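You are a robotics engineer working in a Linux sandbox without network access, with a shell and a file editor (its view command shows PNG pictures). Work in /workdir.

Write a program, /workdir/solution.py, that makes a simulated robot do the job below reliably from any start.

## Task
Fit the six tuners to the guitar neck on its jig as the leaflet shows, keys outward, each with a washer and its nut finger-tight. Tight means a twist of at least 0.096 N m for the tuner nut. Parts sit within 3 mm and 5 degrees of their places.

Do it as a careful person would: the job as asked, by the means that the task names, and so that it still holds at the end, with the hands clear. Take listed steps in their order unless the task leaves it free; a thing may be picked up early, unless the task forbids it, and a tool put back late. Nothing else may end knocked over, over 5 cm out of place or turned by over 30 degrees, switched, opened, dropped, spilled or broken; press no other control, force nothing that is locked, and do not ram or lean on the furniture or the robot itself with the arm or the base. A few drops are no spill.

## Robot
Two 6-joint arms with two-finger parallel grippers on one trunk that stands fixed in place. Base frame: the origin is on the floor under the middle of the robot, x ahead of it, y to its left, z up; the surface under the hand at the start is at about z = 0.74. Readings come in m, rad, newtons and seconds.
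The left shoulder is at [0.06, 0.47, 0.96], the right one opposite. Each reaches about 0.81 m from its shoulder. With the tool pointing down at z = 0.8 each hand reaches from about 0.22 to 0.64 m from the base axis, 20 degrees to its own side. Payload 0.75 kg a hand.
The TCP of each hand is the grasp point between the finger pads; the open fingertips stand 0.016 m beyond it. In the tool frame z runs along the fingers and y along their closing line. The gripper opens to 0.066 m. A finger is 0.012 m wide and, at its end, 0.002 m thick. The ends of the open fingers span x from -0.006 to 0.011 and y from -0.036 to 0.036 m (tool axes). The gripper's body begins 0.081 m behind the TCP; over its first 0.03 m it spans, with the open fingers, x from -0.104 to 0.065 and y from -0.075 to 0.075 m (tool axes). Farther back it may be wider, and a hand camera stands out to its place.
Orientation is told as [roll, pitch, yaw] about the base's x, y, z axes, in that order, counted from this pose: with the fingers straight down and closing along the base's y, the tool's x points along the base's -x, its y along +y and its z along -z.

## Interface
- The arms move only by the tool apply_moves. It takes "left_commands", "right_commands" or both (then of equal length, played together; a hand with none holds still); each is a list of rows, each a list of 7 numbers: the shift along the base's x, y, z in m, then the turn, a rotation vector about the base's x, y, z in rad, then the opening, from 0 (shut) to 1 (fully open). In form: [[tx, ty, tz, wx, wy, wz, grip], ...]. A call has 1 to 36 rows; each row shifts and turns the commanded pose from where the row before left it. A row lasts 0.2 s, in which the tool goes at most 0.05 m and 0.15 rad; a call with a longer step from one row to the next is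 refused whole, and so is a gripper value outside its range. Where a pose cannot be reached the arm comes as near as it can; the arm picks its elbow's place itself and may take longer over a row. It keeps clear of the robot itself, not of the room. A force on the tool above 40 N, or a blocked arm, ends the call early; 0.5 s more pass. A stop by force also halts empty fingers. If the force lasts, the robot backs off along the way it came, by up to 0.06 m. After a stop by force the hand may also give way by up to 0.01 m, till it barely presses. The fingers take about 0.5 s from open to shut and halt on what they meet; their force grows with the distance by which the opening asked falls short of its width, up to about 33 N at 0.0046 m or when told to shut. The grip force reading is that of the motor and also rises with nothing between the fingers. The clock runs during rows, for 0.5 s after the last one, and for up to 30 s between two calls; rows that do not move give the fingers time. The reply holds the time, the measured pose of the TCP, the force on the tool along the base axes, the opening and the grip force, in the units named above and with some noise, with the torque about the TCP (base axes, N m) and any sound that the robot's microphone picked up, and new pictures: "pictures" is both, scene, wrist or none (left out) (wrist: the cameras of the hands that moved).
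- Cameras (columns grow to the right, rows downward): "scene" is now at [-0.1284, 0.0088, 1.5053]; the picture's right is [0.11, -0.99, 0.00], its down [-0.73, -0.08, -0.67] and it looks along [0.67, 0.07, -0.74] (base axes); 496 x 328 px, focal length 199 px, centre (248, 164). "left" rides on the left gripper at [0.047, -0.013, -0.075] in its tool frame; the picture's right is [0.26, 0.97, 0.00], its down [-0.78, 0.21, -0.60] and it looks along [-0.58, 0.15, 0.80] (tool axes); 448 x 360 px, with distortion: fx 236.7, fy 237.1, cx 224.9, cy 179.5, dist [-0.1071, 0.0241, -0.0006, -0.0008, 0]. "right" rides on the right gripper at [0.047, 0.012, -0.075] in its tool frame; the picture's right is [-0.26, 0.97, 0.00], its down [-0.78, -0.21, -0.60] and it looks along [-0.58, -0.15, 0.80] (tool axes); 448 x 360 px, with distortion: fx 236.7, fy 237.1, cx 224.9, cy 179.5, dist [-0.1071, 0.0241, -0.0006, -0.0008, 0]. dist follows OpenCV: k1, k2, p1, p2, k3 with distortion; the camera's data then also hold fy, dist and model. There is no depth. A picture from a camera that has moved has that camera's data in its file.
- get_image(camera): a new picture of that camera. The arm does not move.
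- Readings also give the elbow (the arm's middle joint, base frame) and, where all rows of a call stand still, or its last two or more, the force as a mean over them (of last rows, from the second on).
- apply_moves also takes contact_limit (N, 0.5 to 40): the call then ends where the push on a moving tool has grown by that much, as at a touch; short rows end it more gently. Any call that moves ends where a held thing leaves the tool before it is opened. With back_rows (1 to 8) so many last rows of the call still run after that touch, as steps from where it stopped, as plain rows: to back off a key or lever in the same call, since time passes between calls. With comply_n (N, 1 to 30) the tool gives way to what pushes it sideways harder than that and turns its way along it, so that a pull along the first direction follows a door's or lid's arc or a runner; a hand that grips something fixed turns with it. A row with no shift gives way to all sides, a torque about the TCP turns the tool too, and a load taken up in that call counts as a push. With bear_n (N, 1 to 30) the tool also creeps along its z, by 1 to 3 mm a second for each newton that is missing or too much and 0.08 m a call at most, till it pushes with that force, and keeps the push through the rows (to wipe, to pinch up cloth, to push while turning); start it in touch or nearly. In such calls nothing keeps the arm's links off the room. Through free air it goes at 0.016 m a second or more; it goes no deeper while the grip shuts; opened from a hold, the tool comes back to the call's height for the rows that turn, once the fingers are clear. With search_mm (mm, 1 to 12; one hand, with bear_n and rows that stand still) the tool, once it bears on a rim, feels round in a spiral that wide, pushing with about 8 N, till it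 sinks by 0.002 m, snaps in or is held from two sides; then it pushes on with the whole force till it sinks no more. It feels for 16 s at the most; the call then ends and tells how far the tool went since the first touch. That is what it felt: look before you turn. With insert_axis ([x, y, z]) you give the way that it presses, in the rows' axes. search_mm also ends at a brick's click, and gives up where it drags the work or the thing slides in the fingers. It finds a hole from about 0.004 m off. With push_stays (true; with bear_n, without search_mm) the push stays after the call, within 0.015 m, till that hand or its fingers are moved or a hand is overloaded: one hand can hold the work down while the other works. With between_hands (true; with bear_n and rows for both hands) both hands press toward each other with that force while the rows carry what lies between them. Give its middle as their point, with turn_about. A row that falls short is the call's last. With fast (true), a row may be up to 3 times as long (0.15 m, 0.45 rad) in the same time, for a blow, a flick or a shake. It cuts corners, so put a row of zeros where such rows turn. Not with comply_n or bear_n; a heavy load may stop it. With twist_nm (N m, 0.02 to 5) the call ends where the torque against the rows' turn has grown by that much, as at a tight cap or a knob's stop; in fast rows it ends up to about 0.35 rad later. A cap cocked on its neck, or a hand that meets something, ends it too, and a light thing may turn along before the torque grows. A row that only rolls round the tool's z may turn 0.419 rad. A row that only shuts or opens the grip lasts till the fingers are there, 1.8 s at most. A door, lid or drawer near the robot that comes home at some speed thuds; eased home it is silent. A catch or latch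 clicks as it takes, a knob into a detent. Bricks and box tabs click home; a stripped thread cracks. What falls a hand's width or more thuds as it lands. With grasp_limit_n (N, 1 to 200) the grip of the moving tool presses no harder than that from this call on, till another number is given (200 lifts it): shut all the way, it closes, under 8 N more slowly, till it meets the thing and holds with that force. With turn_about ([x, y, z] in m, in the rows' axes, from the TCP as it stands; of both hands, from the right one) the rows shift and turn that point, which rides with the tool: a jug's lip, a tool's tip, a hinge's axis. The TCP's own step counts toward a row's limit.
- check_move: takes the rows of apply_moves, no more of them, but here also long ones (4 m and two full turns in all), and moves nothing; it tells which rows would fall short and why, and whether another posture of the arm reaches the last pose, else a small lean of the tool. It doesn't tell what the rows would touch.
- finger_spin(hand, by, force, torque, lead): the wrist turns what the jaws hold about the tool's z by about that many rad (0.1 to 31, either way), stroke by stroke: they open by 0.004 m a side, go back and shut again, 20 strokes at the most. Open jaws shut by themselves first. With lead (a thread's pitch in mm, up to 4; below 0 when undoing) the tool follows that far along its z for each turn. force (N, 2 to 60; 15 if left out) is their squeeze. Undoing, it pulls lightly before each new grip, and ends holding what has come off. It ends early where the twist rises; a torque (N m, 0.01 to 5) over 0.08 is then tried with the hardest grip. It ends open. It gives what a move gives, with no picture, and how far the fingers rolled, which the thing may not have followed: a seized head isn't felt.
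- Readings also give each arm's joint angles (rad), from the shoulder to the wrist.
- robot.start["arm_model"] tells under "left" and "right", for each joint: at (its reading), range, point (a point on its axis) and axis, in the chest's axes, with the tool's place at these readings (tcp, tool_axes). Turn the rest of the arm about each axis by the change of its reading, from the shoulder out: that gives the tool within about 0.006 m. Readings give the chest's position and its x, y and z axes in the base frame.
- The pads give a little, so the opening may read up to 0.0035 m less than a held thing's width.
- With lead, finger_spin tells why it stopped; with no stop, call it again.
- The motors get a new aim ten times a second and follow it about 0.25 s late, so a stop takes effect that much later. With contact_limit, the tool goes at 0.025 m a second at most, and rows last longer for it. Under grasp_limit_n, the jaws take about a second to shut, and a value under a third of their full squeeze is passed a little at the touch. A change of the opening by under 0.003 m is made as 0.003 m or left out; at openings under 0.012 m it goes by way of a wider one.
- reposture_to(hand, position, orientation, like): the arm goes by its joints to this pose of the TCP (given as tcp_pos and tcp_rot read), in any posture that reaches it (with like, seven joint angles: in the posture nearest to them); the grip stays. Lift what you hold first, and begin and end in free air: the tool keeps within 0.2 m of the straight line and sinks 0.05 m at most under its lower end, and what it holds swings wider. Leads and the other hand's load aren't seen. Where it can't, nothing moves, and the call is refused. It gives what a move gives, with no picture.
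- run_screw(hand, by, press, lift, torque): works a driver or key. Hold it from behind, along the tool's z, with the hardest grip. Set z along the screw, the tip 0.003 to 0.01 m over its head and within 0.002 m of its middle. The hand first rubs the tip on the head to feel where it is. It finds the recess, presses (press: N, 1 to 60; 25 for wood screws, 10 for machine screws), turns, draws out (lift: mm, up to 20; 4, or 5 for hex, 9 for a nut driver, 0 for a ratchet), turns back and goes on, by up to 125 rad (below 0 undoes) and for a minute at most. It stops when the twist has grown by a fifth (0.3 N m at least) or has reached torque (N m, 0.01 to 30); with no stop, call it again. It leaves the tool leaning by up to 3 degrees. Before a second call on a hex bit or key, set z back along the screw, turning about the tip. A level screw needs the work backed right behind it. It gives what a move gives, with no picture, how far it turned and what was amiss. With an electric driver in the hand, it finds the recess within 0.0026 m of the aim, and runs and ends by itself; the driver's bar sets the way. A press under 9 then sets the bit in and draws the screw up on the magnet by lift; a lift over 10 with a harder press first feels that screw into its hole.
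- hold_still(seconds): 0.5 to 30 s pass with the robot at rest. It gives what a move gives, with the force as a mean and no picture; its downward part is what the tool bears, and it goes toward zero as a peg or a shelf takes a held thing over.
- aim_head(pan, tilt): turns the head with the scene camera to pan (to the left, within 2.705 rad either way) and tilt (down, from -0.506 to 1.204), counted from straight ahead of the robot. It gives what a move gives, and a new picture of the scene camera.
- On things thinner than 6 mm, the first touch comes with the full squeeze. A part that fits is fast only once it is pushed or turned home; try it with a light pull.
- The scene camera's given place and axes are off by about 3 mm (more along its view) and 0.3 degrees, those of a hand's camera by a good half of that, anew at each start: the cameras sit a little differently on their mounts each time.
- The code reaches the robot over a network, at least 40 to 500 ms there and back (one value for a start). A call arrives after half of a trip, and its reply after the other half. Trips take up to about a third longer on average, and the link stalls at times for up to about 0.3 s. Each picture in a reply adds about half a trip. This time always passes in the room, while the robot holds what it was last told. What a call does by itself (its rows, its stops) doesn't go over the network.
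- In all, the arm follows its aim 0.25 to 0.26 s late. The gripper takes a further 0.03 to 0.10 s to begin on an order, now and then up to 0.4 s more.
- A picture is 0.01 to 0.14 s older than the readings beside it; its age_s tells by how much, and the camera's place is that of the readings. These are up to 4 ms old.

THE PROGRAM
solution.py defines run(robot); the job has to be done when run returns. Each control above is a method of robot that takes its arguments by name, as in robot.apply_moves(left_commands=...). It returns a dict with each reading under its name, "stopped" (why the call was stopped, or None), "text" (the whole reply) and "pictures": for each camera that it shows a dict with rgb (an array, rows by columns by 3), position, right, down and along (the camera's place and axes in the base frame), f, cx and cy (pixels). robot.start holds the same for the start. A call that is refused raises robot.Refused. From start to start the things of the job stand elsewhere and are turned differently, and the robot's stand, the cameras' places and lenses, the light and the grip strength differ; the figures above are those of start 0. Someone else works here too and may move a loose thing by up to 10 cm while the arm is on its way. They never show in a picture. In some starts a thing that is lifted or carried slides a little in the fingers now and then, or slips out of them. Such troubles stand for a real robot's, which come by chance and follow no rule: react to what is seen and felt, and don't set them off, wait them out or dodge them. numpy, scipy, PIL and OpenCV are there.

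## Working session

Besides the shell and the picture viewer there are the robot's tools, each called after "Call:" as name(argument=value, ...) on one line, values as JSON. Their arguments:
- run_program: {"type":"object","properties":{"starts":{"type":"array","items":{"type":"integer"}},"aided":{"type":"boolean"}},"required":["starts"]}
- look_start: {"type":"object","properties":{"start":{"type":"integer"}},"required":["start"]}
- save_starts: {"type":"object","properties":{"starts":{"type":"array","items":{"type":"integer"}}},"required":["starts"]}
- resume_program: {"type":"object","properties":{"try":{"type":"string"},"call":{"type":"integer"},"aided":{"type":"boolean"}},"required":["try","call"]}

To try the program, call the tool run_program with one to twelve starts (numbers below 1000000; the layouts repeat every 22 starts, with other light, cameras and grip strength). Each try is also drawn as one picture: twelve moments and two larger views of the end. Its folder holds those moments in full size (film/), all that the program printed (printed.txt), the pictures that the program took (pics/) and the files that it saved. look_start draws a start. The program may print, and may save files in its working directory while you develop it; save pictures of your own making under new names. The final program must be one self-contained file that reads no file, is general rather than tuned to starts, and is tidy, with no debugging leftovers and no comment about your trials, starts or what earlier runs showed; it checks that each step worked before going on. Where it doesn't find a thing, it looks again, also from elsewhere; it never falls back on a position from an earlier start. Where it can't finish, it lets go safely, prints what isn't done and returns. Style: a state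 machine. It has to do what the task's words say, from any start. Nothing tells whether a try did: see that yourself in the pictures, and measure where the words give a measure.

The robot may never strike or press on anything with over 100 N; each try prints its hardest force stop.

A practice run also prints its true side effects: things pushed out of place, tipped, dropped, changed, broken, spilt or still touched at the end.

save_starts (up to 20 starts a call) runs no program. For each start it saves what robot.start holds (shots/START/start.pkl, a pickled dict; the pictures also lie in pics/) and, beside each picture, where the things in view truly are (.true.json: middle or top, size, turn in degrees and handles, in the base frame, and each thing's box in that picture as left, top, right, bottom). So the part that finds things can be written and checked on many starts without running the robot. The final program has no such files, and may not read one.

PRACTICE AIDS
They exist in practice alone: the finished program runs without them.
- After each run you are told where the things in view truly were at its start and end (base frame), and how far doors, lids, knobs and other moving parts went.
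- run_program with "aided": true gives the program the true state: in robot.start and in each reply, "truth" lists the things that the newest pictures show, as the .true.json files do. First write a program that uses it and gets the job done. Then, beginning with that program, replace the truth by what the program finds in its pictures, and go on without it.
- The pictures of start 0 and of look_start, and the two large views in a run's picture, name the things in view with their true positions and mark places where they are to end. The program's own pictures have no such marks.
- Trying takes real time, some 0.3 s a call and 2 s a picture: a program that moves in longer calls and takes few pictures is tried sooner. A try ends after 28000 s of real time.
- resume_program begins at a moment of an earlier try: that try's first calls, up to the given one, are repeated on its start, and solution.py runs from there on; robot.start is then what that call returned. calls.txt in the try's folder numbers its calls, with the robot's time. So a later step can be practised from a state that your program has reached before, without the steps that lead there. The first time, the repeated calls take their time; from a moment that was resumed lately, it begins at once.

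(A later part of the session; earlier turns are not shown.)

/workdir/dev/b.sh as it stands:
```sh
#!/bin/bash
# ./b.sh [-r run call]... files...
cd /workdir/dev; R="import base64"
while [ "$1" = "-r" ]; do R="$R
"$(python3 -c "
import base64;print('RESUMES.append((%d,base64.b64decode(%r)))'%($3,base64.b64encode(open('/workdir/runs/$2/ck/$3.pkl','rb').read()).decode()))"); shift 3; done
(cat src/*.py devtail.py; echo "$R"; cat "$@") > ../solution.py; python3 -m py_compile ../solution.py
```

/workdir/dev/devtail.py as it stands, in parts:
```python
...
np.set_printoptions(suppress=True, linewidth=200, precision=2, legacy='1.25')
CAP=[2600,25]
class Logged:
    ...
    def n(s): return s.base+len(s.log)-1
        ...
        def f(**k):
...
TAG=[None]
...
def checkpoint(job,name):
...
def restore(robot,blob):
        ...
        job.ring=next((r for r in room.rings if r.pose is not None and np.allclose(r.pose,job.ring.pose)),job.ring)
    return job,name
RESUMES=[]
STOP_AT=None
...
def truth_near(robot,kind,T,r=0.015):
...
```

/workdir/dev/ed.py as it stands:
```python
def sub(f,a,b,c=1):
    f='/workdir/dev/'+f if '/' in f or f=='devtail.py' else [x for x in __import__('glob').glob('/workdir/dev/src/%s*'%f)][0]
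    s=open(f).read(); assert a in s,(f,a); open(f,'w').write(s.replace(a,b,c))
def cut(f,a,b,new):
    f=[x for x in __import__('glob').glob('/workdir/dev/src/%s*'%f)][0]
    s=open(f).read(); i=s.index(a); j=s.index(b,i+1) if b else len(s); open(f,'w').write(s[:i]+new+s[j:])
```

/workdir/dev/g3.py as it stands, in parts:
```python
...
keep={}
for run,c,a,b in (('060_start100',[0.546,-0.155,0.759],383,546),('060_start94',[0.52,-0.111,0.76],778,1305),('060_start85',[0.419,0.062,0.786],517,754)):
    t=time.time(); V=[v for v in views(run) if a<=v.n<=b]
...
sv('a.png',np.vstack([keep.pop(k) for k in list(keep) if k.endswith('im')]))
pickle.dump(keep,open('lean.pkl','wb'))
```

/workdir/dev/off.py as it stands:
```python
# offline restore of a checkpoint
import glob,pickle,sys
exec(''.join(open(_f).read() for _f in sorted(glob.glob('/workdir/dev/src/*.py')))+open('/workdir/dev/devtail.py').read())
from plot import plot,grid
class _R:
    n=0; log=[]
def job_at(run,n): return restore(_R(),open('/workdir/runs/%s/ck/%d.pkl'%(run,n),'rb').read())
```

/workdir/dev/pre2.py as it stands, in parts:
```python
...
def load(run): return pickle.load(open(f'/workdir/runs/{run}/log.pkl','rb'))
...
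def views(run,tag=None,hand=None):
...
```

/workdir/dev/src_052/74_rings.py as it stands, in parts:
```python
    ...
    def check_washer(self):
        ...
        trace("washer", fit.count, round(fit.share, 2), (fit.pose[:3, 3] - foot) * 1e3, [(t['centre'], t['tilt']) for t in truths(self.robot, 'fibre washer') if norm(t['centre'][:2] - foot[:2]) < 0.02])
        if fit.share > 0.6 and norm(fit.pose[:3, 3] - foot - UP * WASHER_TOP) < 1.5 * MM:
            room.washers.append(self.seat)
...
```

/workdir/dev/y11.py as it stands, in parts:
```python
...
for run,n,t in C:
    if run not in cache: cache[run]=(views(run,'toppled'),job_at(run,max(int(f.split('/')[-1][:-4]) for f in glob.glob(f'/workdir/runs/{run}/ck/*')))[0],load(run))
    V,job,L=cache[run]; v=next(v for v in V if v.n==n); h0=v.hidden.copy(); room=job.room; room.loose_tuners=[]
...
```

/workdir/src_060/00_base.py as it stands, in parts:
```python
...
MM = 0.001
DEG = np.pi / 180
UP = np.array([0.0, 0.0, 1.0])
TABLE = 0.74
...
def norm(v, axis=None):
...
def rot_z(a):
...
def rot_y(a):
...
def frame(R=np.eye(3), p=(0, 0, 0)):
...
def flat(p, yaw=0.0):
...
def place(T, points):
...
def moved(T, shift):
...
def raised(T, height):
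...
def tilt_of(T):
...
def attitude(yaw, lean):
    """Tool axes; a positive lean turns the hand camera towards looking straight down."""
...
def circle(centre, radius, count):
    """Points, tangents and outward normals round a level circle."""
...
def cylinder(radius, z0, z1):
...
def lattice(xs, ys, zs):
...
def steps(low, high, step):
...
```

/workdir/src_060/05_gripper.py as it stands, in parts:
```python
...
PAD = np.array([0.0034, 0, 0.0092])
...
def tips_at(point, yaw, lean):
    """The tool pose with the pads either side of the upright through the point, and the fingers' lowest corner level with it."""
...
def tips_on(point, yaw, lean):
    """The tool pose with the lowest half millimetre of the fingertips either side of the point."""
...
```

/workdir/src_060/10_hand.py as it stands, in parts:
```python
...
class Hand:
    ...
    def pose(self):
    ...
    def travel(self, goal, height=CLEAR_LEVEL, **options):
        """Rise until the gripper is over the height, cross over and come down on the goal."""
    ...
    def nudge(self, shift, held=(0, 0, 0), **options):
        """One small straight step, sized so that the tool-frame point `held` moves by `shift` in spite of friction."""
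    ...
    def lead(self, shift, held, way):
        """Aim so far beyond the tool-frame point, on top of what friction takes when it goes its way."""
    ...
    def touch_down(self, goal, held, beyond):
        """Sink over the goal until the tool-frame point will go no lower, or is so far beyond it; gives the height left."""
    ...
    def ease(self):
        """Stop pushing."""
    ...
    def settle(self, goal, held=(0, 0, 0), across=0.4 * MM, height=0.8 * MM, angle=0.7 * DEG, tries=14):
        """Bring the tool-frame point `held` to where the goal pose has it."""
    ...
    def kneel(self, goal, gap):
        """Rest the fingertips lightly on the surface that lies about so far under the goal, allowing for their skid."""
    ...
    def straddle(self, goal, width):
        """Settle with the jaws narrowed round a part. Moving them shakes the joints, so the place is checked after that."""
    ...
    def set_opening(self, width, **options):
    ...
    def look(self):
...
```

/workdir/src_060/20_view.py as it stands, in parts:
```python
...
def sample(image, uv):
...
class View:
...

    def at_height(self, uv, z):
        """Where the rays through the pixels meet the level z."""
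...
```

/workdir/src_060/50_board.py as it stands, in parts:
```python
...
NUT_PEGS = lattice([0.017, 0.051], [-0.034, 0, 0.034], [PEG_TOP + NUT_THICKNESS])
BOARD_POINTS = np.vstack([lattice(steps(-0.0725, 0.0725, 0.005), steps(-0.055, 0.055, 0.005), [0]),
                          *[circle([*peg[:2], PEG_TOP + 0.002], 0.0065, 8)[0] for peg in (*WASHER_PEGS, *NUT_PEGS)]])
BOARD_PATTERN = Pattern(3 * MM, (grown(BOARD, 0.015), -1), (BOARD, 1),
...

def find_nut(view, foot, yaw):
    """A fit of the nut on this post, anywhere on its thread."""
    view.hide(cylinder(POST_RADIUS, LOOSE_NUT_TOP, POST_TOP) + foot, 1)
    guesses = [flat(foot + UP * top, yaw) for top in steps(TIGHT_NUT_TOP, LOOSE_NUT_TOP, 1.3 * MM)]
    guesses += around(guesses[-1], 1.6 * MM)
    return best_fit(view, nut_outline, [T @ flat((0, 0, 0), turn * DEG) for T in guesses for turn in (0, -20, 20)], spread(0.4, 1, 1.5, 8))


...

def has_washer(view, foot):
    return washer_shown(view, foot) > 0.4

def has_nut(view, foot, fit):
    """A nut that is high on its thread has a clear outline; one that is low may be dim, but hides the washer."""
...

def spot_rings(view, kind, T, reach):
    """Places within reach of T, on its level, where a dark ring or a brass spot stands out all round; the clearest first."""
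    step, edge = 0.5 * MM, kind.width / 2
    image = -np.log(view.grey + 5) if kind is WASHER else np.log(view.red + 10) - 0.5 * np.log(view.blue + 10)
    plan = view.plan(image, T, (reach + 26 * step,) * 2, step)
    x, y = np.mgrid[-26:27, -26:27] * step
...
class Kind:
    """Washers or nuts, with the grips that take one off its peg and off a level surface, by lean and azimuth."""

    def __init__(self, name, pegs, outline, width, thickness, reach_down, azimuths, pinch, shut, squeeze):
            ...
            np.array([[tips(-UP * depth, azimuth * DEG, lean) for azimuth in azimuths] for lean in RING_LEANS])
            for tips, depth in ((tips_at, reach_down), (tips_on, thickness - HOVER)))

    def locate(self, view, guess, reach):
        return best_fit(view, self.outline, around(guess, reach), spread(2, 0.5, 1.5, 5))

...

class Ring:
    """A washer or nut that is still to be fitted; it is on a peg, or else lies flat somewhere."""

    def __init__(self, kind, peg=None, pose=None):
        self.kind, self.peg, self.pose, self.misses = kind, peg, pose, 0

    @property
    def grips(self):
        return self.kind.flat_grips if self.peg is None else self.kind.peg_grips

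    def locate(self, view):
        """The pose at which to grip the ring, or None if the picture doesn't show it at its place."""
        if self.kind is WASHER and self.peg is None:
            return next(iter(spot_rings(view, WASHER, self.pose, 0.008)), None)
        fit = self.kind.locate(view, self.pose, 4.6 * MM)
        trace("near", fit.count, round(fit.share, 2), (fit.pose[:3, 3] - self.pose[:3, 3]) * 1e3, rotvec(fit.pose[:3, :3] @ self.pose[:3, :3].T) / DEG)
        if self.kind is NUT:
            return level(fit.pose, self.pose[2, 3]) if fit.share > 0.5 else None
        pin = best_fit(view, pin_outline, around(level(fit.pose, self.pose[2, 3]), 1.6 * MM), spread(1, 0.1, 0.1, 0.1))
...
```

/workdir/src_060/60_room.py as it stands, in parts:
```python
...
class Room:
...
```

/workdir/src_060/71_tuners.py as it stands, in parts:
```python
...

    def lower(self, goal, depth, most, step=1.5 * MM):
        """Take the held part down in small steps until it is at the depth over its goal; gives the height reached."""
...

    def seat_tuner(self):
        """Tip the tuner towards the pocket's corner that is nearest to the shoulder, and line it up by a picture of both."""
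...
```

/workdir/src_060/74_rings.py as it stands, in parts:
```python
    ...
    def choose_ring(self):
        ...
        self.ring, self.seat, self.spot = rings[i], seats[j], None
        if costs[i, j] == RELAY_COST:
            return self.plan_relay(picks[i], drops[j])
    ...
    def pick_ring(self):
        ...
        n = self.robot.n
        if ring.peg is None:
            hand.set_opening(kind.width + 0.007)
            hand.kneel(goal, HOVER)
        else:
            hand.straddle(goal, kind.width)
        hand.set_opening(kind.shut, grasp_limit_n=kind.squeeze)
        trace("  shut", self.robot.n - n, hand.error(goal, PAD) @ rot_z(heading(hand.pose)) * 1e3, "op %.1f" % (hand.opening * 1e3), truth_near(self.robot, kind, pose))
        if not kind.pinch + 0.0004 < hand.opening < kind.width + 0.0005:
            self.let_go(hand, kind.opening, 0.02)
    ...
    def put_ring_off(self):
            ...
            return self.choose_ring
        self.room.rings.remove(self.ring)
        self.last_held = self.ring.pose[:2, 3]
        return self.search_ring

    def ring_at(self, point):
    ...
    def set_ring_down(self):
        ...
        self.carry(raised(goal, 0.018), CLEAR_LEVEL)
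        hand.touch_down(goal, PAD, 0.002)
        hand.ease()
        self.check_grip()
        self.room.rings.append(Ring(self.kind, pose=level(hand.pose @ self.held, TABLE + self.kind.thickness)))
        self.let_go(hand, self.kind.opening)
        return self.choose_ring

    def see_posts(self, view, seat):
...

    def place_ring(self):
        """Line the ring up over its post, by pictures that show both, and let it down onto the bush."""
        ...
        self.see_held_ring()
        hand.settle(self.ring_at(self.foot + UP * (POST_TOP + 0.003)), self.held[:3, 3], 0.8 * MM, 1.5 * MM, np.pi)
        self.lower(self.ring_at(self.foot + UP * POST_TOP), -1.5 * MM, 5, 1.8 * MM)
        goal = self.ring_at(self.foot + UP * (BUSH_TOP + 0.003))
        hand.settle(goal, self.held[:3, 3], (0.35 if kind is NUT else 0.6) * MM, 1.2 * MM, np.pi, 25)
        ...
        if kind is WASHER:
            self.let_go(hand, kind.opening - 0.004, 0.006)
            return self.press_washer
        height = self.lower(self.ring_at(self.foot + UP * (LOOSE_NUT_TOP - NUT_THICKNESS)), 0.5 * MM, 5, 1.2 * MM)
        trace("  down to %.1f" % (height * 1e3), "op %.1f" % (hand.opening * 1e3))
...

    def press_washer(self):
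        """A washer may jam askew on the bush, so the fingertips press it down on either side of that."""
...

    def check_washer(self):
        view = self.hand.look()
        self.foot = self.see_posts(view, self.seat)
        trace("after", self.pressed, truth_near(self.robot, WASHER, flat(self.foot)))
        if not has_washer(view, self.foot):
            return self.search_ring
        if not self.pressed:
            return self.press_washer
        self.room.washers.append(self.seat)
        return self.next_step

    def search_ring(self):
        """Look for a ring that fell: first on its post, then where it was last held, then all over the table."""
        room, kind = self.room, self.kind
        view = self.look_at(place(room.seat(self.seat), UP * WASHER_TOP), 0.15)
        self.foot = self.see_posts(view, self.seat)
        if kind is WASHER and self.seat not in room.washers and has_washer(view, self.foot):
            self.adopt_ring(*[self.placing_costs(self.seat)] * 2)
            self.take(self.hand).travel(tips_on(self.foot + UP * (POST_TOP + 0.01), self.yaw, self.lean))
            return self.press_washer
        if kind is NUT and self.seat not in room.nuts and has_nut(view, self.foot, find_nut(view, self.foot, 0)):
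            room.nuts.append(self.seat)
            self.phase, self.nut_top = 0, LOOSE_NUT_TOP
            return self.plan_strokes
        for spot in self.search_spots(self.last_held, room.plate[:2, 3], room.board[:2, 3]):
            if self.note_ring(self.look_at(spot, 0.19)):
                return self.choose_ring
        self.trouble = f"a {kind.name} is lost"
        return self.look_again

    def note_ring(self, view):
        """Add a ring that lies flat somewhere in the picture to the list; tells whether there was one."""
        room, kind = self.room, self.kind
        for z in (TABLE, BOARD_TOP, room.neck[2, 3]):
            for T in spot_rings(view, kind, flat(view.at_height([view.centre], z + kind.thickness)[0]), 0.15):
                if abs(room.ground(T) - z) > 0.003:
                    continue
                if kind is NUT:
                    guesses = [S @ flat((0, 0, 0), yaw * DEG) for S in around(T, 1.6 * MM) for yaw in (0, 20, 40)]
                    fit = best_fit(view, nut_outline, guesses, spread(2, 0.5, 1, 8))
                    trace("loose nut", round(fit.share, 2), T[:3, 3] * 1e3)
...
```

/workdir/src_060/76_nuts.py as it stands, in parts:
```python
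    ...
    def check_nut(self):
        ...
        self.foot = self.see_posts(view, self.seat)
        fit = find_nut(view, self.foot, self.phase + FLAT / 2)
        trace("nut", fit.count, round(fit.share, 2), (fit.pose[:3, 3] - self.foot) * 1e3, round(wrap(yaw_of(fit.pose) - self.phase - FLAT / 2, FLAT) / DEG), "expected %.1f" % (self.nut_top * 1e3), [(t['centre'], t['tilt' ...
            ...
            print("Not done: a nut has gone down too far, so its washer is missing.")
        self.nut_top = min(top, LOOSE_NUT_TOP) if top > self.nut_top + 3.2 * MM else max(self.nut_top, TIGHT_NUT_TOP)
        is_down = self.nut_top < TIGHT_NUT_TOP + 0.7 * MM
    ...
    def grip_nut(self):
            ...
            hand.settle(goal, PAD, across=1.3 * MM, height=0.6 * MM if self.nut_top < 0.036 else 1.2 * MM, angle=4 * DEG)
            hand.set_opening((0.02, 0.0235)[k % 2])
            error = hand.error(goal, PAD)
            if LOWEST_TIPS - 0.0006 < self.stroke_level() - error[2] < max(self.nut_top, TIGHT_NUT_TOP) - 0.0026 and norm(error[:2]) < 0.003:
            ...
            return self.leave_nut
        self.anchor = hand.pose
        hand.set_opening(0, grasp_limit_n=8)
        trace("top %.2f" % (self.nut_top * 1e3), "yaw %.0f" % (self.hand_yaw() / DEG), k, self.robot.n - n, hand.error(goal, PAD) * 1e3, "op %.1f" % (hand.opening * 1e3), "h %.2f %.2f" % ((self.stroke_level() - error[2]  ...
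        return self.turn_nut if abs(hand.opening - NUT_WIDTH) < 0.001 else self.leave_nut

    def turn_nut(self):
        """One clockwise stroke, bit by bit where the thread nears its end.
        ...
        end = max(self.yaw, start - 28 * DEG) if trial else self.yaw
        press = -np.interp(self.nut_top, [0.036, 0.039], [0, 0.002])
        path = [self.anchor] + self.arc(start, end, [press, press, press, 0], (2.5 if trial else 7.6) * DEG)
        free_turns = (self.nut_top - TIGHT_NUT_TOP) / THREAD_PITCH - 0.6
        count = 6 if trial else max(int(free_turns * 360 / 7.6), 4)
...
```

```bash
cd /workdir/dev; cp -r src src_060 2>/dev/null; cat > e18.py <<'E'
from ed import *
# ---- board: finders
sub('50','''def find_nut(view, foot, yaw):
    """A fit of the nut on this post, anywhere on its thread."""
    view.hide(cylinder(POST_RADIUS, LOOSE_NUT_TOP, POST_TOP) + foot, 1)
    guesses = [flat(foot + UP * top, yaw) for top in steps(TIGHT_NUT_TOP, LOOSE_NUT_TOP, 1.3 * MM)]
    guesses += around(guesses[-1], 1.6 * MM)
    return best_fit(view, nut_outline, [T @ flat((0, 0, 0), turn * DEG) for T in guesses for turn in (0, -20, 20)], spread(0.4, 1, 1.5, 8))
''','''def find_nut(view, foot, yaw, top):
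    """A fit of the nut on this post: at about the expected height, unless it is plainly elsewhere on its thread."""
    def fit(guesses):
        return best_fit(view, nut_outline, [T @ flat((0, 0, 0), turn * DEG) for T in guesses for turn in (0, -20, 20)], spread(0.4, 1, 1.5, 8))

    view.hide(cylinder(POST_RADIUS, LOOSE_NUT_TOP, POST_TOP) + foot, 1)
    anywhere = fit([flat(foot + UP * z, yaw) for z in steps(TIGHT_NUT_TOP, LOOSE_NUT_TOP, 1.3 * MM)])
    return anywhere if anywhere.share > 0.85 else fit(around(flat(foot + UP * max(top, TIGHT_NUT_TOP), yaw), 1.6 * MM))
''')
sub('50','''def has_nut(view''','''def washer_is_down(view, foot):
    view.hide(cylinder(HOLE_RADIUS, WASHER_TOP, BUSH_TOP) + foot, 1)
    view.hide(cylinder(POST_RADIUS, BUSH_TOP, POST_TOP) + foot, 1)
    fit = best_fit(view, washer_outline, around(flat(foot + UP * WASHER_TOP), MM, MM), spread(0.4, 0.2, 0.3, 1))
    trace("flat", fit.count, round(fit.share, 2), (fit.pose[:3, 3] - foot) * 1e3)
    return fit.share > 0.75 and norm(fit.pose[:3, 3] - foot - UP * WASHER_TOP) < 0.002


def has_nut(view''')
sub('50','''def spot_rings(view, kind, T, reach):''','''def ring_likeness(view, kind):
    """An image that is high where the picture is dark like a washer, or brassy like a nut."""
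    return -np.log(view.grey + 5) if kind is WASHER else np.log(view.red + 10) - 0.5 * np.log(view.blue + 10)


def find_tilted(view, kind, spots):
    """A fit of a ring that leans or stands on edge near one of the spots on the surface under it."""
    image = np.where(view.hidden, np.nan, ring_likeness(view, kind))
    centres = (np.array(spots)[:, None] + lattice(*[steps(-0.012, 0.012, 0.002)] * 2, [0])).reshape(-1, 1, 3)
    face = circle((0, 0, 0), kind.width / 4 + HOLE_RADIUS / 2, 12)[0]
    outside = circle(-UP * kind.thickness / 2, kind.width / 2 + 0.004, 12)[0]
    guesses = []
    for tilt, azimuth, _ in lattice((45, 60, 75, 90), range(0, 360, 15), [0]) * DEG:
        T = frame(rot_z(azimuth) @ rot_y(tilt), UP * (kind.width / 2 * np.sin(tilt) + kind.thickness * np.cos(tilt)))
        inner, outer = (sample(image, view.project(centres + place(T, points))) for points in (face, outside))
        scores = np.nan_to_num(inner.mean(1) - inner.std(1) - np.ma.masked_invalid(outer).mean(1).filled(np.nan), nan=-9)
        guesses.append((scores.max(), moved(T, centres[scores.argmax(), 0])))
    guesses = [T for _, T in sorted(guesses, key=lambda guess: -guess[0])[:20]]
    return best_fit(view, kind.outline, guesses, spread(1.5, 0.7, 8, 8))


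def spot_rings(view, kind, T, reach):''')
sub('50','''    image = -np.log(view.grey + 5) if kind is WASHER else np.log(view.red + 10) - 0.5 * np.log(view.blue + 10)
    plan = view.plan(image, T,''','''    plan = view.plan(ring_likeness(view, kind), T,''')
E
python3 e18.py; cat > g4.py <<'E'
from pre2 import *
import time
def mk(d): v=View.__new__(View); vars(v).update(d); v.hidden=v.hidden.copy(); return v
exec(open('off.py').read().split('\n',1)[1].replace("from plot import plot,grid",""))
trace=lambda *a:None
for run,(c,Vs) in pickle.load(open('lean.pkl','rb')).items():
    import os; ck=sorted(int(f[:-4]) for f in os.listdir(f'/workdir/runs/{run}/ck'))
    for d in Vs[:8]:
        job,_=job_at(run,max(k for k in ck if k<=d['n'])); room=job.room; v=mk(d)
        for r in room.rings:
            if r.pose is not None and norm(r.pose[:2,3]-c[:2])>0.01: v.hide(place(r.pose,r.kind.body),2)
        for k in room.washers: v.hide(place(room.seat(k),cylinder(WASHER_RADIUS,HEAD_FACE,LOOSE_NUT_TOP)),2)
        spots=[*place(room.board,np.vstack([WASHER_PEGS,NUT_PEGS])*[1,1,0])] if '85' not in run else [place(room.seat(k),UP*HEAD_FACE) for k in range(6)]
        t=time.time(); f=find_tilted(v,WASHER,spots); n=f.pose[:3,2]
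        print(run[-3:],d['n'],'%.2f'%norm(v.eye-c),f.count,'%.2f'%f.share,(f.pose[:3,3]-c)*1e3,'tilt %.0f az %.0f'%(tilt_of(f.pose)/DEG,np.arctan2(n[1],n[0])/DEG),'%.1fs'%(time.time()-t))
E
timeout 300 python3 g4.py
```

```text
100 459 0.10 24 0.39 [-1.31  1.84  2.01] tilt 79 az 113 1.4s
100 481 0.17 59 0.97 [ 7.18 -4.96  1.46] tilt 59 az -20 1.5s
100 501 0.17 55 0.90 [ 6.85 -4.18  0.36] tilt 58 az -22 1.4s
100 428 0.17 49 0.80 [ 5.52 -3.58  0.4 ] tilt 55 az 137 1.4s
100 444 0.17 60 0.98 [ 7.05 -4.22  0.32] tilt 58 az -21 1.5s
100 507 0.17 52 0.85 [ 5.24 -4.45  0.43] tilt 32 az 168 1.6s
100 392 0.18 34 0.56 [ 1.69 -1.15  0.46] tilt 53 az 84 1.5s
100 533 0.19 31 0.51 [ 0.14 -1.27  0.33] tilt 53 az 162 1.5s
t94 1080 0.11 32 0.52 [-0.48  2.39  0.72] tilt 55 az 164 1.6s
t94 1084 0.11 31 0.51 [-0.45  1.9   0.65] tilt 54 az 168 1.5s
t94 1280 0.12 19 0.31 [ 7.11 -6.53  0.82] tilt 92 az 116 1.4s
t94 1164 0.12 38 0.62 [-1.62  1.75  0.12] tilt 63 az 174 1.3s
t94 966 0.13 52 0.85 [0.1  2.83 0.37] tilt 63 az 167 1.4s
t94 1292 0.17 48 0.79 [-1.4   2.5   0.45] tilt 63 az 171 1.4s
t94 1154 0.17 48 0.79 [-1.36  2.6   0.4 ] tilt 62 az 170 1.4s
t94 1186 0.18 30 0.49 [ 8.6   0.82 -0.62] tilt 49 az 97 1.4s
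t85 725 0.11 22 0.41 [-0.19 -8.54  0.46] tilt 54 az -50 1.1s
t85 718 0.12 29 0.57 [ -3.52 -11.01  -0.53] tilt 51 az 75 1.1s
t85 676 0.12 28 0.56 [ 58.05 -37.15   1.04] tilt 77 az -140 1.1s
t85 670 0.13 32 0.52 [ 0.07 -0.14  0.82] tilt 89 az -151 1.1s
t85 751 0.13 29 0.53 [60.04  4.81  1.03] tilt 70 az 1 1.1s
t85 697 0.13 33 0.54 [1.94 0.98 0.9 ] tilt 59 az 1 1.1s
t85 522 0.14 46 0.75 [ 1.92 -0.02  1.02] tilt 92 az 31 1.1s
t85 626 0.14 43 0.70 [61.44  0.54  0.65] tilt 65 az 2 1.2s
```

```bash
cd /workdir/dev; cat > e19.py <<'E'
from ed import *
sub('50','''    """Washers or nuts, with the grips that take one off its peg and off a level surface, by lean and azimuth."""
''','''    """Washers or nuts, with the grips, by lean and azimuth, that take one off its peg and off a level surface.

    One that is tilted is gripped so that it is nearer to level when the hand takes on the lean.
    """
''')
sub('50','''            for tips, depth in ((tips_at, reach_down), (tips_on, thickness - HOVER)))
''','''            for tips, depth in ((tips_at, reach_down), (tips_on, thickness - HOVER)))
        self.tilted_grips = np.array([[tips_at(-UP * 0.004, (azimuth + turn) * DEG, lean + righting * DEG) for turn in (0, -15, 15)
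                                       for azimuth, righting in ((0, SGN35), (180, -SGN35))] for lean in RING_LEANS])
''')
cut('50','class Ring:','        if self.kind is WASHER and self.peg is None:','''class Ring:
    """A washer or nut that is still to be fitted; it is on a peg, lies flat somewhere or is tilted.

    The pose of a tilted one is level, in its middle, with x pointing downhill.
    """

    def __init__(self, kind, peg=None, pose=None, tilted=False):
        self.kind, self.peg, self.pose, self.tilted, self.misses = kind, peg, pose, tilted, 0

    @property
    def grips(self):
        return self.kind.tilted_grips if self.tilted else self.kind.flat_grips if self.peg is None else self.kind.peg_grips

    def locate(self, view):
        """The pose at which to grip the ring, or None if the picture doesn't show it at its place."""
        if self.tilted:
            return self.pose
''')
sub('50','''    """A fit of a ring that leans or stands on edge near one of the spots on the surface under it."""''',
 '''    """A ring that leans or stands on edge near one of the spots on the surface under it; None without one."""''')
sub('50','''    return best_fit(view, kind.outline, guesses, spread(1.5, 0.7, 8, 8))
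''','''    fit = best_fit(view, kind.outline, guesses, spread(1.5, 0.7, 8, 8))
    trace("tilted", round(fit.share, 2), fit.pose[:3, 3] * 1e3, round(tilt_of(fit.pose) / DEG))
    if fit.share < 0.72 or fit.count < 35:
        return None
    return Ring(kind, pose=flat(place(fit.pose, -UP * kind.thickness / 2), np.arctan2(fit.pose[1, 2], fit.pose[0, 2])), tilted=True)
''')
# ---- rings
sub('74','''        if costs[i, j] == RELAY_COST:''','''        if costs[i, j] == RELAY_COST or self.ring.tilted:''')
sub('74','''        if ring.peg is None:
            hand.set_opening(kind.width + 0.007)
            hand.kneel(goal, HOVER)
        else:
            hand.straddle(goal, kind.width)
''','''        if ring.tilted:
            hand.settle(goal, PAD, across=1.2 * MM, height=MM, angle=np.pi)
        elif ring.peg is None:
            hand.set_opening(kind.width + 0.007)
            hand.kneel(goal, HOVER)
        else:
            hand.straddle(goal, kind.width)
''')
sub('74','''< hand.opening < kind.width + 0.0005:''','''< hand.opening < kind.width + (0.003 if ring.tilted else 0.0005):''')
sub('74','''        self.room.rings.remove(self.ring)
        self.last_held = self.ring.pose[:2, 3]
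''','''        self.room.rings.remove(self.ring)
        self.failed_strays.append(self.ring.pose)
        self.last_held = self.ring.pose[:2, 3]
''')
sub('74','''        hand.touch_down(goal, PAD, 0.002)
        hand.ease()
        self.check_grip()
        self.room.rings.append(Ring(self.kind, pose=level(hand.pose @ self.held, TABLE + self.kind.thickness)))
        self.let_go(hand, self.kind.opening)
        return self.choose_ring
''','''        hand.touch_down(goal, PAD, -0.009 if self.ring.tilted else 0.002)
        hand.ease()
        self.check_grip()
        pose = level(hand.pose @ self.held, TABLE + self.kind.thickness)
        self.let_go(hand, self.kind.opening)
        if not self.ring.tilted:
            self.room.rings.append(Ring(self.kind, pose=pose))
        return self.choose_ring
''')
sub('74','''        hand.settle(self.ring_at(self.foot + UP * (POST_TOP + 0.003)), self.held[:3, 3], 0.8 * MM, 1.5 * MM, np.pi)
        self.lower(self.ring_at(self.foot + UP * POST_TOP), -1.5 * MM, 5, 1.8 * MM)
''','''        for _ in range(6):
            hand.settle(self.ring_at(self.foot + UP * (POST_TOP + 0.003)), self.held[:3, 3], 0.8 * MM, 1.5 * MM, np.pi)
            if self.lower(self.ring_at(self.foot + UP * POST_TOP), -1.5 * MM, 1.8 * MM) < 0:
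                break
''')
sub('74','''NUT_THICKNESS)), 0.5 * MM, 5, 1.2 * MM)''','''NUT_THICKNESS)), 0.5 * MM, 1.2 * MM)''')
sub('74','''            self.let_go(hand, kind.opening - 0.004, 0.006)
            return self.press_washer
''','''            self.let_go(hand, kind.opening - 0.004, 0.016)
            self.presses = 0
            return self.check_washer
''')
cut('71','    def lower(self','    def seat_tuner','')
sub('74','''    def place_ring(self):''','''    def lower(self, goal, depth, step):
        """Take the held ring down in small steps to the depth over its goal, unless it strays; gives the height reached."""
        for _ in range(5):
            error = self.hand.error(goal, self.held[:3, 3])
            if -error[2] < depth or norm(error[:2]) > 0.0018:
                break
            self.hand.nudge(np.r_[0.7 * error[:2], -step], self.held[:3, 3])
        return -self.hand.error(goal, self.held[:3, 3])[2]

    def place_ring(self):''')
cut('74','    def press_washer(self):',None,'''    def check_washer(self):
        self.hand.set_opening(0.045)
        view = self.hand.look()
        self.foot = self.see_posts(view, self.seat)
        trace("after", self.presses, truth_near(self.robot, WASHER, flat(self.foot)))
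        shown = has_washer(view, self.foot)
        if shown and (washer_is_down(view, self.foot) or self.presses > 1 and self.pressed_home):
            self.room.washers.append(self.seat)
            return self.next_step
        return self.press_washer if shown and self.presses < 4 else self.search_ring

    def press_washer(self):
        """A washer may jam askew on the bush; the fingertips push it down on either side of that, lightly at first."""
        hand, goal = self.hand, tips_on(self.foot + UP * WASHER_TOP, self.yaw, self.lean)
        hand.settle(raised(goal, 0.012), PAD, 2 * MM, 2.5 * MM, np.pi)
        hand.set_opening(0.0125)
        hand.settle(raised(goal, 0.010), PAD, 0.6 * MM, 1.5 * MM, np.pi)
        self.pressed_home = hand.touch_down(goal, PAD, -0.002 if self.presses == 0 else 0) < 0.002
        self.presses += 1
        hand.lead(UP * 0.02, PAD, UP)
        return self.check_washer

    def search_ring(self):
        """Look for a ring that fell: on its post, on the pegs, where it was last held, and then all over the table."""
        room, kind = self.room, self.kind
        view = self.look_at(place(room.seat(self.seat), UP * WASHER_TOP), 0.15)
        self.foot = self.see_posts(view, self.seat)
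        if self.note_tilted_ring(view):
            return self.choose_ring
        if kind is WASHER and self.seat not in room.washers and has_washer(view, self.foot):
            self.adopt_ring(*[self.placing_costs(self.seat)] * 2)
            self.take(self.hand).travel(tips_on(self.foot + UP * (POST_TOP + 0.01), self.yaw, self.lean))
            self.presses = 0
            return self.check_washer
        if kind is NUT and self.seat not in room.nuts and has_nut(view, self.foot, find_nut(view, self.foot, 0, LOOSE_NUT_TOP)):
            room.nuts.append(self.seat)
            self.phase, self.nut_top = 0, LOOSE_NUT_TOP
            return self.plan_strokes
        if self.note_pegged_ring(self.sight_board()):
            return self.choose_ring
        for spot in self.search_spots(self.last_held, room.board[:2, 3], room.plate[:2, 3]):
            view = self.look_at(spot, 0.19)
            if self.note_flat_ring(view) or self.note_tilted_ring(view):
                return self.choose_ring
        self.trouble = f"a {kind.name} is lost"
        return self.look_again

    def note_ring(self, ring):
        """Add a ring to the list, unless it is out of reach or has been missed there again and again."""
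        if ring is None or sum(apart(T, ring.pose) < 0.006 for T in self.failed_strays) > 2:
            return False
        if not np.isfinite(self.picking_costs(ring)).any():
            trace("out of reach", ring.pose[:3, 3] * 1e3)
            return False
        trace("found", ring.kind.name, ring.pose[:3, 3] * 1e3, ring.peg is not None, ring.tilted)
        self.room.rings.append(ring)
        return True

    def note_pegged_ring(self, view):
        room = self.room
        rings = [Ring(self.kind, peg, room.board @ flat(peg)) for peg in np.c_[ALL_PEGS[:, :2], np.tile(self.kind.pegs[0, 2], 12)]]
        return any(self.kind.locate(view, ring.pose, 1.6 * MM).share > 0.55 and self.note_ring(ring)
                   for ring in rings if all(apart(ring.pose, known.pose) > 0.008 for known in room.rings))

    def note_flat_ring(self, view):
        room, kind = self.room, self.kind
        for z in (TABLE, BOARD_TOP, room.neck[2, 3]):
            for T in spot_rings(view, kind, flat(view.at_height([view.centre], z + kind.thickness)[0]), 0.15):
                if abs(room.ground(T) - z) > 0.003:
                    continue
                ring = Ring(kind, pose=T)
                if kind is NUT:
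                    guesses = [S @ flat((0, 0, 0), yaw * DEG) for S in around(T, 1.6 * MM) for yaw in (0, 20, 40)]
                    fit = best_fit(view, nut_outline, guesses, spread(2, 0.5, 1, 8))
                    trace("loose nut", round(fit.share, 2), T[:3, 3] * 1e3)
                    ring = Ring(kind, pose=level(fit.pose, T[2, 3])) if fit.share > 0.7 else find_tilted(view, kind, [[*T[:2, 3], z]])
                if self.note_ring(ring):
                    return True
        return False

    def note_tilted_ring(self, view):
        """Look for a ring that leans on a peg or a post."""
        room = self.room
        for points in [place(ring.pose, ring.kind.body) for ring in room.rings]:
            view.hide(points, 2)
        for k in room.washers:
            view.hide(place(room.seat(k), cylinder(WASHER_RADIUS, HEAD_FACE, TIGHT_NUT_TOP)), 2)
        spots = np.vstack([place(room.board, ALL_PEGS * [1, 1, 0]), place(room.plate, SEATS + UP * NECK_SEAT)])
        spots = spots[norm(view.project(spots) - view.centre, 1) < 160]
        return len(spots) > 0 and self.note_ring(find_tilted(view, self.kind, spots))

''')
sub('50','''BOARD_POINTS = np.vstack''','''ALL_PEGS = np.vstack([WASHER_PEGS, NUT_PEGS])
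BOARD_POINTS = np.vstack''')
import re
p=[f for f in __import__('glob').glob('src/50*')][0]; s=open(p).read().replace('in (*WASHER_PEGS, *NUT_PEGS)','in ALL_PEGS'); open(p,'w').write(s)
# ---- nuts
sub('76','find_nut(view, self.foot, self.phase + FLAT / 2)','find_nut(view, self.foot, self.phase + FLAT / 2, self.nut_top)')
sub('76','''if top > self.nut_top + 3.2 * MM else max''','''if abs(top - self.nut_top) > 3.2 * MM else max''')
sub('76','''        self.anchor = hand.pose
        hand.set_opening(0, grasp_limit_n=8)
''','''        self.anchor = hand.pose
        with suppress(Lost):
            hand.set_opening(0, grasp_limit_n=8)
        if hand.opening < 2 * HOLE_RADIUS:
            self.nut_top = max(self.nut_top - 0.002, TIGHT_NUT_TOP)
''')
sub('76','''            hand.set_opening((0.02, 0.0235)[k % 2])
''','''            hand.set_opening((0.02, 0.0235)[k % 2])
''')
sub('76','''        press = -np.interp(self.nut_top, [0.036, 0.039], [0, 0.002])
        path = [self.anchor] + self.arc(start, end, [press, press, press, 0], (2.5 if trial else 7.6) * DEG)
''','''        gripped = min(-self.hand.error(self.stroke_pose(start), PAD)[2], 0)
        pressed = gripped - np.interp(self.nut_top, [0.036, 0.039], [0, 0.002])
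        path = [self.anchor] + self.arc(start, end, [pressed, pressed, pressed, gripped], (2.5 if trial else 7.6) * DEG)
''')
E
python3 e19.py; grep -n "^import\|^from" src/00_base.py; python3 - <<'E'
import sys; sys.path.insert(0,'.')
s=open('/workdir/dev/src/50_board.py').read()
import numpy as np,glob
exec(open('/workdir/dev/src/00_base.py').read())
n=rot_y(60*DEG)[:,2]
for az,r in ((0,35),(180,-35),(0,-35)):
    R=attitude(az*DEG,0)@attitude(az*DEG,r*DEG).T; print(az,r,np.arccos((R@n)[2])/DEG)
E
```

```text
3:from collections import Counter
5:import cv2
6:import numpy as np
7:from scipy.ndimage import map_coordinates
8:from scipy.optimize import least_squares, linear_sum_assignment
9:from scipy.spatial import ConvexHull
10:from scipy.spatial.transform import Rotation
0 35 24.999999999999975
180 -35 24.999999999999975
0 -35 95.0
```

```bash
cd /workdir/dev; cat > e20.py <<'E'
from ed import *
sub('50','((0, SGN35), (180, -SGN35))','((0, 35), (180, -35))')
sub('00','from collections import Counter\n','from collections import Counter\nfrom contextlib import suppress\n')
sub('74','''        shown = has_washer(view, self.foot)
        if shown and (washer_is_down(view, self.foot) or self.presses > 1 and self.pressed_home):
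''','''        shown = washer_shown(view, self.foot)
        if shown > 0.7 and (washer_is_down(view, self.foot) or self.presses > 1 and self.pressed_home):
''')
sub('74','if shown and self.presses < 4 else','if shown > 0.4 and self.presses < 4 else')
sub('74','''        if self.note_tilted_ring(view):
            return self.choose_ring
        if kind is WASHER and self.seat not in room.washers and has_washer(view, self.foot):''','''        if kind is WASHER and self.seat not in room.washers and washer_shown(view, self.foot) > 0.4:''')
sub('74','''        if self.note_pegged_ring(self.sight_board()):''','''        if self.note_tilted_ring(view) or self.note_pegged_ring(self.sight_board()):''')
cut('50','def has_washer(','def washer_is_down','')
sub('76','self.nut_top = min(top, LOOSE_NUT_TOP) if abs(top - self.nut_top) > 3.2 * MM else max(self.nut_top, TIGHT_NUT_TOP)',
 'self.nut_top = np.clip(top if abs(top - self.nut_top) > 3.2 * MM else self.nut_top, TIGHT_NUT_TOP, LOOSE_NUT_TOP)')
E
python3 e20.py; cat > g5.py <<'E'
from pre2 import *
def mk(d): v=View.__new__(View); vars(v).update(d); v.hidden=v.hidden.copy(); return v
exec(open('off.py').read().split('\n',1)[1].replace("from plot import plot,grid",""))
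import os
T=[]; trace=lambda *a:T.append(a)
for run in ('060_start90','060_start94','060_start81','060_start66'):
    ck=sorted(int(f[:-4]) for f in os.listdir(f'/workdir/runs/{run}/ck')); V=views(run); fl=[]; pg=[[],[]]
    for v in V:
        if v.tag not in('check_washer','choose_ring'): continue
        job,_=job_at(run,max(k for k in ck if k<v.n)); room=job.room
        if v.tag=='check_washer':
            foot=job.see_posts(v,job.seat); ok=washer_is_down(v,foot); fl.append('%.2f%s'%(T[-1][2],'' if ok else '!'))
        elif len(pg[0])<40 and v.n%2:
            b=level(locate_board(v,room.board).pose,BOARD_TOP); kind=WASHER if len(room.washers)<6 else NUT
            for peg in kind.pegs:
                P=b@flat(peg); has=any(r.peg is not None and apart(r.pose,P)<0.01 for r in room.rings)
                pg[has].append(round(kind.locate(v,P,1.6*MM).share,2)*(1 if kind is WASHER else -1))
    f=lambda a:(min(a,default=None),max(a,default=None))
    print(run,fl,'| washer empty',f([x for x in pg[0] if x>0]),'full',f([x for x in pg[1] if x>0]),'nut empty',f([-x for x in pg[0] if x<0]),'full',f([-x for x in pg[1] if x<0]))
E
timeout 300 python3 g5.py; cat main.py; ls ../runs/060_start94/ck | sort -n | tail -12 | tr '\n' ' '; grep -n "== search_ring" ../runs/060_start94/out.txt ../runs/060_start85/out.txt | head -5
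```

```text
060_start90 ['0.74!', '1.00', '0.90', '1.00', '0.64!', '0.90'] | washer empty (0.3, 0.63) full (0.7, 0.77) nut empty (0.43, 0.49) full (0.59, 0.85)
060_start94 ['0.97', '0.92', '1.00', '0.97', '0.97', '0.23!'] | washer empty (0.33, 0.47) full (0.48, 0.75) nut empty (None, None) full (None, None)
060_start81 ['0.87', '1.00', '1.00', '0.76', '0.79', '0.79'] | washer empty (0.28, 0.5) full (0.68, 0.79) nut empty (0.43, 0.51) full (0.51, 0.83)
060_start66 ['1.00', '0.95', '1.00', '1.00', '1.00', '1.00'] | washer empty (0.33, 0.57) full (0.69, 0.75) nut empty (0.42, 0.51) full (0.55, 0.92)
@dev
def run(job,name):
    drive(job,name)
1074.pkl 1075.pkl 1078.pkl 1080.pkl 1082.pkl 1110.pkl 1134.pkl 1145.pkl 1146.pkl 1198.pkl 1250.pkl 1304.pkl ../runs/060_start94/out.txt:403:== search_ring [1146]
../runs/060_start94/out.txt:409:== search_ring [1198]
../runs/060_start94/out.txt:415:== search_ring [1250]
../runs/060_start85/out.txt:239:== search_ring [520]
../runs/060_start85/out.txt:245:== search_ring [572]
```

```bash
cd /workdir/dev; cat > e21.py <<'E'
from ed import *
sub('50','fit.share > 0.75 and norm','fit.share > 0.6 and norm')
sub('74','''        if self.note_tilted_ring(view) or self.note_pegged_ring(self.sight_board()):
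            return self.choose_ring
        for spot in self.search_spots(self.last_held, room.board[:2, 3], room.plate[:2, 3]):
            view = self.look_at(spot, 0.19)
            if self.note_flat_ring(view) or self.note_tilted_ring(view):
''','''        if self.note_tilted_ring(view):
            return self.choose_ring
        self.sight_board()
        for spot in self.search_spots(self.last_held, room.board[:2, 3], room.plate[:2, 3]):
            view = self.look_at(spot, 0.19)
            if self.note_flat_ring(view) or self.note_pegged_ring(view) or self.note_tilted_ring(view):
''')
sub('74','''Look for a ring that fell: on its post, on the pegs, where it was last held, and then all over the table.''','''Look for a ring that fell: first at its post, then where it was last held, then all over the table.''')
cut('74','    def note_pegged_ring','    def note_flat_ring','''    def note_pegged_ring(self, view):
        room, kind = self.room, self.kind
        for peg in ALL_PEGS * [1, 1, 0] + UP * (PEG_TOP + kind.thickness):
            pose = room.board @ flat(peg)
            if view.faces(pose[:3, 3]) and all(apart(pose, ring.pose) > 0.008 for ring in room.rings):
                fit = kind.locate(view, pose, 1.6 * MM)
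                if fit.share > 0.65 and fit.count > 30 and self.note_ring(Ring(kind, peg, pose)):
                    return True
        return False

''')
sub('74','''        spots = spots[norm(view.project(spots) - view.centre, 1) < 160]
''','''        spots = spots[view.faces(spots)]
''')
sub('20','''    def at_height(self''','''    def faces(self, points):
        """Whether the points are within about 33 degrees of the camera's axis."""
        rays = points - self.eye
        return rays @ self.pose[:3, 2] > 0.84 * norm(rays, -1)

    def at_height(self''')
E
python3 e21.py; cat > x7.py <<'E'
@dev
def run(job,name):
    state=getattr(job,name); n0=len(job.room.washers); c0=job.robot.n
    while state and len(job.room.washers)<min(n0+2,6) and job.robot.n<c0+330:
        TAG[0]=state.__name__; checkpoint(job,state.__name__); print('== %s [%d]'%(state.__name__,job.robot.n))
        state=job.step(state)
E
sed -i 's/^CAP=\[2600,25\]/CAP=[3300,60]/' devtail.py
./b.sh -r 060_start100 387 -r 060_start85 520 x7.py
```

```text
(no output)
```

Call:
resume_program(try="060_start100", call=387, aided=true)

```text
start 100: the program ran to its end; ended at 552 s after 11 calls; force stops 0; side effects: none; picture: runs/061_start100/film.png
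truly, at the start (base frame, m): guitar neck middle [0.264, 0.281, 0.754], turned -90.0 degrees; tuner middle [0.288, -0.153, 0.762], turned 168.0 degrees; fibre washer middle [0.539, -0.152, 0.761], turned -93.0 degrees; tuner middle [0.348, -0.222, 0.762], turned -84.0 degrees; fibre washer middle [0.573, -0.154, 0.761], turned -93.0 degrees; tuner middle [0.35, -0.304, 0.762], turned 136.0 degrees; fibre washer middle [0.607, -0.156, 0.761], turned -93.0 degrees; tuner middle [0.265, -0.282, 0.762], turned 62.0 degrees; fibre washer middle [0.538, -0.186, 0.761], turned -93.0 degrees; tuner middle [0.581, -0.007, 0.762], turned 139.0 degrees; fibre washer middle [0.571, -0.188, 0.761], turned -93.0 degrees; tuner middle [0.594, -0.37, 0.762], turned -144.0 degrees; fibre washer middle [0.605, -0.19, 0.761], turned -93.0 degrees; tuner nut middle [0.536, -0.22, 0.763], turned -93.0 degrees; tuner nut middle [0.57, -0.222, 0.763], turned -93.0 degrees; tuner nut middle [0.603, -0.224, 0.763], turned -93.0 degrees
truly, at the end (base frame, m): guitar neck middle [0.442, 0.247, 0.778], turned -90.0 degrees; fibre washer middle [0.546, -0.155, 0.759], turned -99.0 degrees; tuner middle [0.482, 0.016, 0.774], turned 90.0 degrees; fibre washer middle [0.573, -0.154, 0.761], turned -93.0 degrees; tuner middle [0.404, 0.054, 0.774], turned -90.0 degrees; fibre washer middle [0.607, -0.156, 0.761], turned -93.0 degrees; fibre washer middle [0.538, -0.186, 0.761], turned -93.0 degrees; tuner middle [0.404, -0.022, 0.774], turned -90.0 degrees; fibre washer middle [0.571, -0.188, 0.761], turned -93.0 degrees; tuner middle [0.404, 0.016, 0.774], turned -90.0 degrees; fibre washer middle [0.605, -0.19, 0.761], turned -93.0 degrees; tuner nut middle [0.536, -0.22, 0.763], turned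 -93.0 degrees; tuner nut middle [0.57, -0.222, 0.763], turned -93.0 degrees; tuner nut middle [0.603, -0.224, 0.763], turned -93.0 degrees; tuner nut middle [0.534, -0.254, 0.763], turned -93.0 degrees; tuner nut middle [0.568, -0.256, 0.763], turned -93.0 degrees
```

Call:
resume_program(try="060_start85", call=520, aided=true)

```text
start 85: the program ran to its end; ended at 720 s after 16 calls; force stops 0; side effects: none; picture: runs/062_start85/film.png
truly, at the start (base frame, m): guitar neck middle [0.294, 0.297, 0.754], turned -89.0 degrees; tuner middle [0.331, -0.305, 0.762], turned -91.0 degrees; fibre washer middle [0.476, -0.144, 0.761], turned -98.0 degrees; tuner middle [0.34, -0.099, 0.762], turned -164.0 degrees; fibre washer middle [0.51, -0.149, 0.761], turned -98.0 degrees; tuner middle [0.248, -0.061, 0.762], turned -32.0 degrees; fibre washer middle [0.544, -0.153, 0.761], turned -98.0 degrees; tuner middle [0.403, -0.162, 0.762], turned -178.0 degrees; fibre washer middle [0.472, -0.178, 0.761], turned -98.0 degrees; tuner middle [0.676, -0.074, 0.762], turned -87.0 degrees; fibre washer middle [0.506, -0.182, 0.761], turned -98.0 degrees; tuner middle [0.3, -0.214, 0.762], turned -119.0 degrees; fibre washer middle [0.539, -0.187, 0.761], turned -98.0 degrees; tuner nut middle [0.467, -0.212, 0.763], turned -98.0 degrees; tuner nut middle [0.501, -0.216, 0.763], turned -98.0 degrees; tuner nut middle [0.535, -0.221, 0.763], turned -98.0 degrees
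truly, at the end (base frame, m): guitar neck middle [0.442, 0.247, 0.778], turned -90.0 degrees; tuner middle [0.404, 0.016, 0.774], turned -90.0 degrees; fibre washer middle [0.418, -0.022, 0.779], turned -82.0 degrees; tuner middle [0.482, -0.022, 0.774], turned 90.0 degrees; fibre washer middle [0.419, 0.062, 0.786], turned -58.0 degrees; tuner middle [0.482, 0.054, 0.774], turned 90.0 degrees; fibre washer middle [0.543, -0.153, 0.761], turned -97.0 degrees; tuner middle [0.403, 0.054, 0.774], turned -90.0 degrees; fibre washer middle [0.419, 0.017, 0.779], turned 131.0 degrees; tuner middle [0.403, -0.022, 0.774], turned -90.0 degrees; fibre washer middle [0.468, -0.022, 0.779], turned -83.0 degrees; tuner middle [0.482, 0.016, 0.774], turned 90.0 degrees; fibre washer middle [0.539, -0.187, 0.761], turned -97.0 degrees; tuner nut middle [0.467, -0.212, 0.763], turned -97.0 degrees; tuner nut middle [0.501, -0.216, 0.763], turned -97.0 degrees; tuner nut middle [0.535, -0.221, 0.763], turned -97.0 degrees
```

```bash
cd /workdir/dev; tail -12 ../runs/061_start100/out.txt | cut -c1-150; tail -7 ../runs/062_start85/out.txt | cut -c1-150
```

```text
  File "solution.py", line 1340, in step
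    return state()
  File "solution.py", line 1983, in choose_ring
    picks, drops = [self.picking_costs(ring) for ring in rings], [self.placing_costs(k) for k in seats]
                    ~~~~~~~~~~~~~~~~~~^^^^^^
  File "solution.py", line 1959, in picking_costs
    grips = ring.grips.reshape(-1, 4, 4)
            ^^^^^^^^^^
  File "solution.py", line 1199, in grips
    return self.kind.tilted_grips if self.tilted else self.kind.flat_grips if self.peg is None else self.kind.peg_grips
                                     ^^^^^^^^^^^
AttributeError: 'Ring' object has no attribute 'tilted'
  File "solution.py", line 1959, in picking_costs
    grips = ring.grips.reshape(-1, 4, 4)
            ^^^^^^^^^^
  File "solution.py", line 1199, in grips
    return self.kind.tilted_grips if self.tilted else self.kind.flat_grips if self.peg is None else self.kind.peg_grips
                                     ^^^^^^^^^^^
AttributeError: 'Ring' object has no attribute 'tilted'
```

```bash
cd /workdir/dev; python3 - <<'E'
s=open('devtail.py').read()
s=s.replace("    return job,name\nRESUMES","    for r in room.rings+[getattr(job,'ring',room)]: vars(r).setdefault('tilted',False)\n    return job,name\nRESUMES")
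open('devtail.py','w').write(s)
E
./b.sh -r 060_start100 387 -r 060_start85 520 x7.py; grep -h "found\|tilted" ../runs/061_start100/out.txt ../runs/062_start85/out.txt | head -5 | cut -c1-100
```

```text
tilted 0.49 [489.4  -14.4  786.75] 63
tilted 0.62 [ 545.23 -155.91  760.48] 56
tilted 0.97 [ 552.87 -159.77  759.52] 57
found washer [ 552.24 -159.53  759.09] False True
    return self.kind.tilted_grips if self.tilted else self.kind.flat_grips if self.peg is None else 
```

Call:
resume_program(try="060_start100", call=387, aided=true)

```text
start 100: the program ran to its end; ended at 798 s after 149 calls; force stops 0; side effects: none; picture: runs/063_start100/film.png
truly, at the start (base frame, m): guitar neck middle [0.264, 0.281, 0.754], turned -90.0 degrees; tuner middle [0.288, -0.153, 0.762], turned 168.0 degrees; fibre washer middle [0.539, -0.152, 0.761], turned -93.0 degrees; tuner middle [0.348, -0.222, 0.762], turned -84.0 degrees; fibre washer middle [0.573, -0.154, 0.761], turned -93.0 degrees; tuner middle [0.35, -0.304, 0.762], turned 136.0 degrees; fibre washer middle [0.607, -0.156, 0.761], turned -93.0 degrees; tuner middle [0.265, -0.282, 0.762], turned 62.0 degrees; fibre washer middle [0.538, -0.186, 0.761], turned -93.0 degrees; tuner middle [0.581, -0.007, 0.762], turned 139.0 degrees; fibre washer middle [0.571, -0.188, 0.761], turned -93.0 degrees; tuner middle [0.594, -0.37, 0.762], turned -144.0 degrees; fibre washer middle [0.605, -0.19, 0.761], turned -93.0 degrees; tuner nut middle [0.536, -0.22, 0.763], turned -93.0 degrees; tuner nut middle [0.57, -0.222, 0.763], turned -93.0 degrees; tuner nut middle [0.603, -0.224, 0.763], turned -93.0 degrees
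truly, at the end (base frame, m): guitar neck middle [0.442, 0.247, 0.778], turned -90.0 degrees; tuner middle [0.482, 0.054, 0.774], turned 90.0 degrees; tuner middle [0.482, 0.016, 0.774], turned 90.0 degrees; tuner middle [0.404, 0.054, 0.774], turned -90.0 degrees; fibre washer middle [0.608, -0.159, 0.761], turned -93.0 degrees; tuner middle [0.483, -0.022, 0.774], turned 90.0 degrees; fibre washer middle [0.418, -0.022, 0.779], turned -85.0 degrees; tuner middle [0.404, -0.022, 0.774], turned -90.0 degrees; fibre washer middle [0.418, 0.016, 0.779], turned -84.0 degrees; tuner middle [0.404, 0.016, 0.774], turned -90.0 degrees; peg board middle [0.572, -0.208, 0.752], turned -93.0 degrees; tuner leaflet middle [0.76, 0.183, 0.873], turned -83.0 degrees
```

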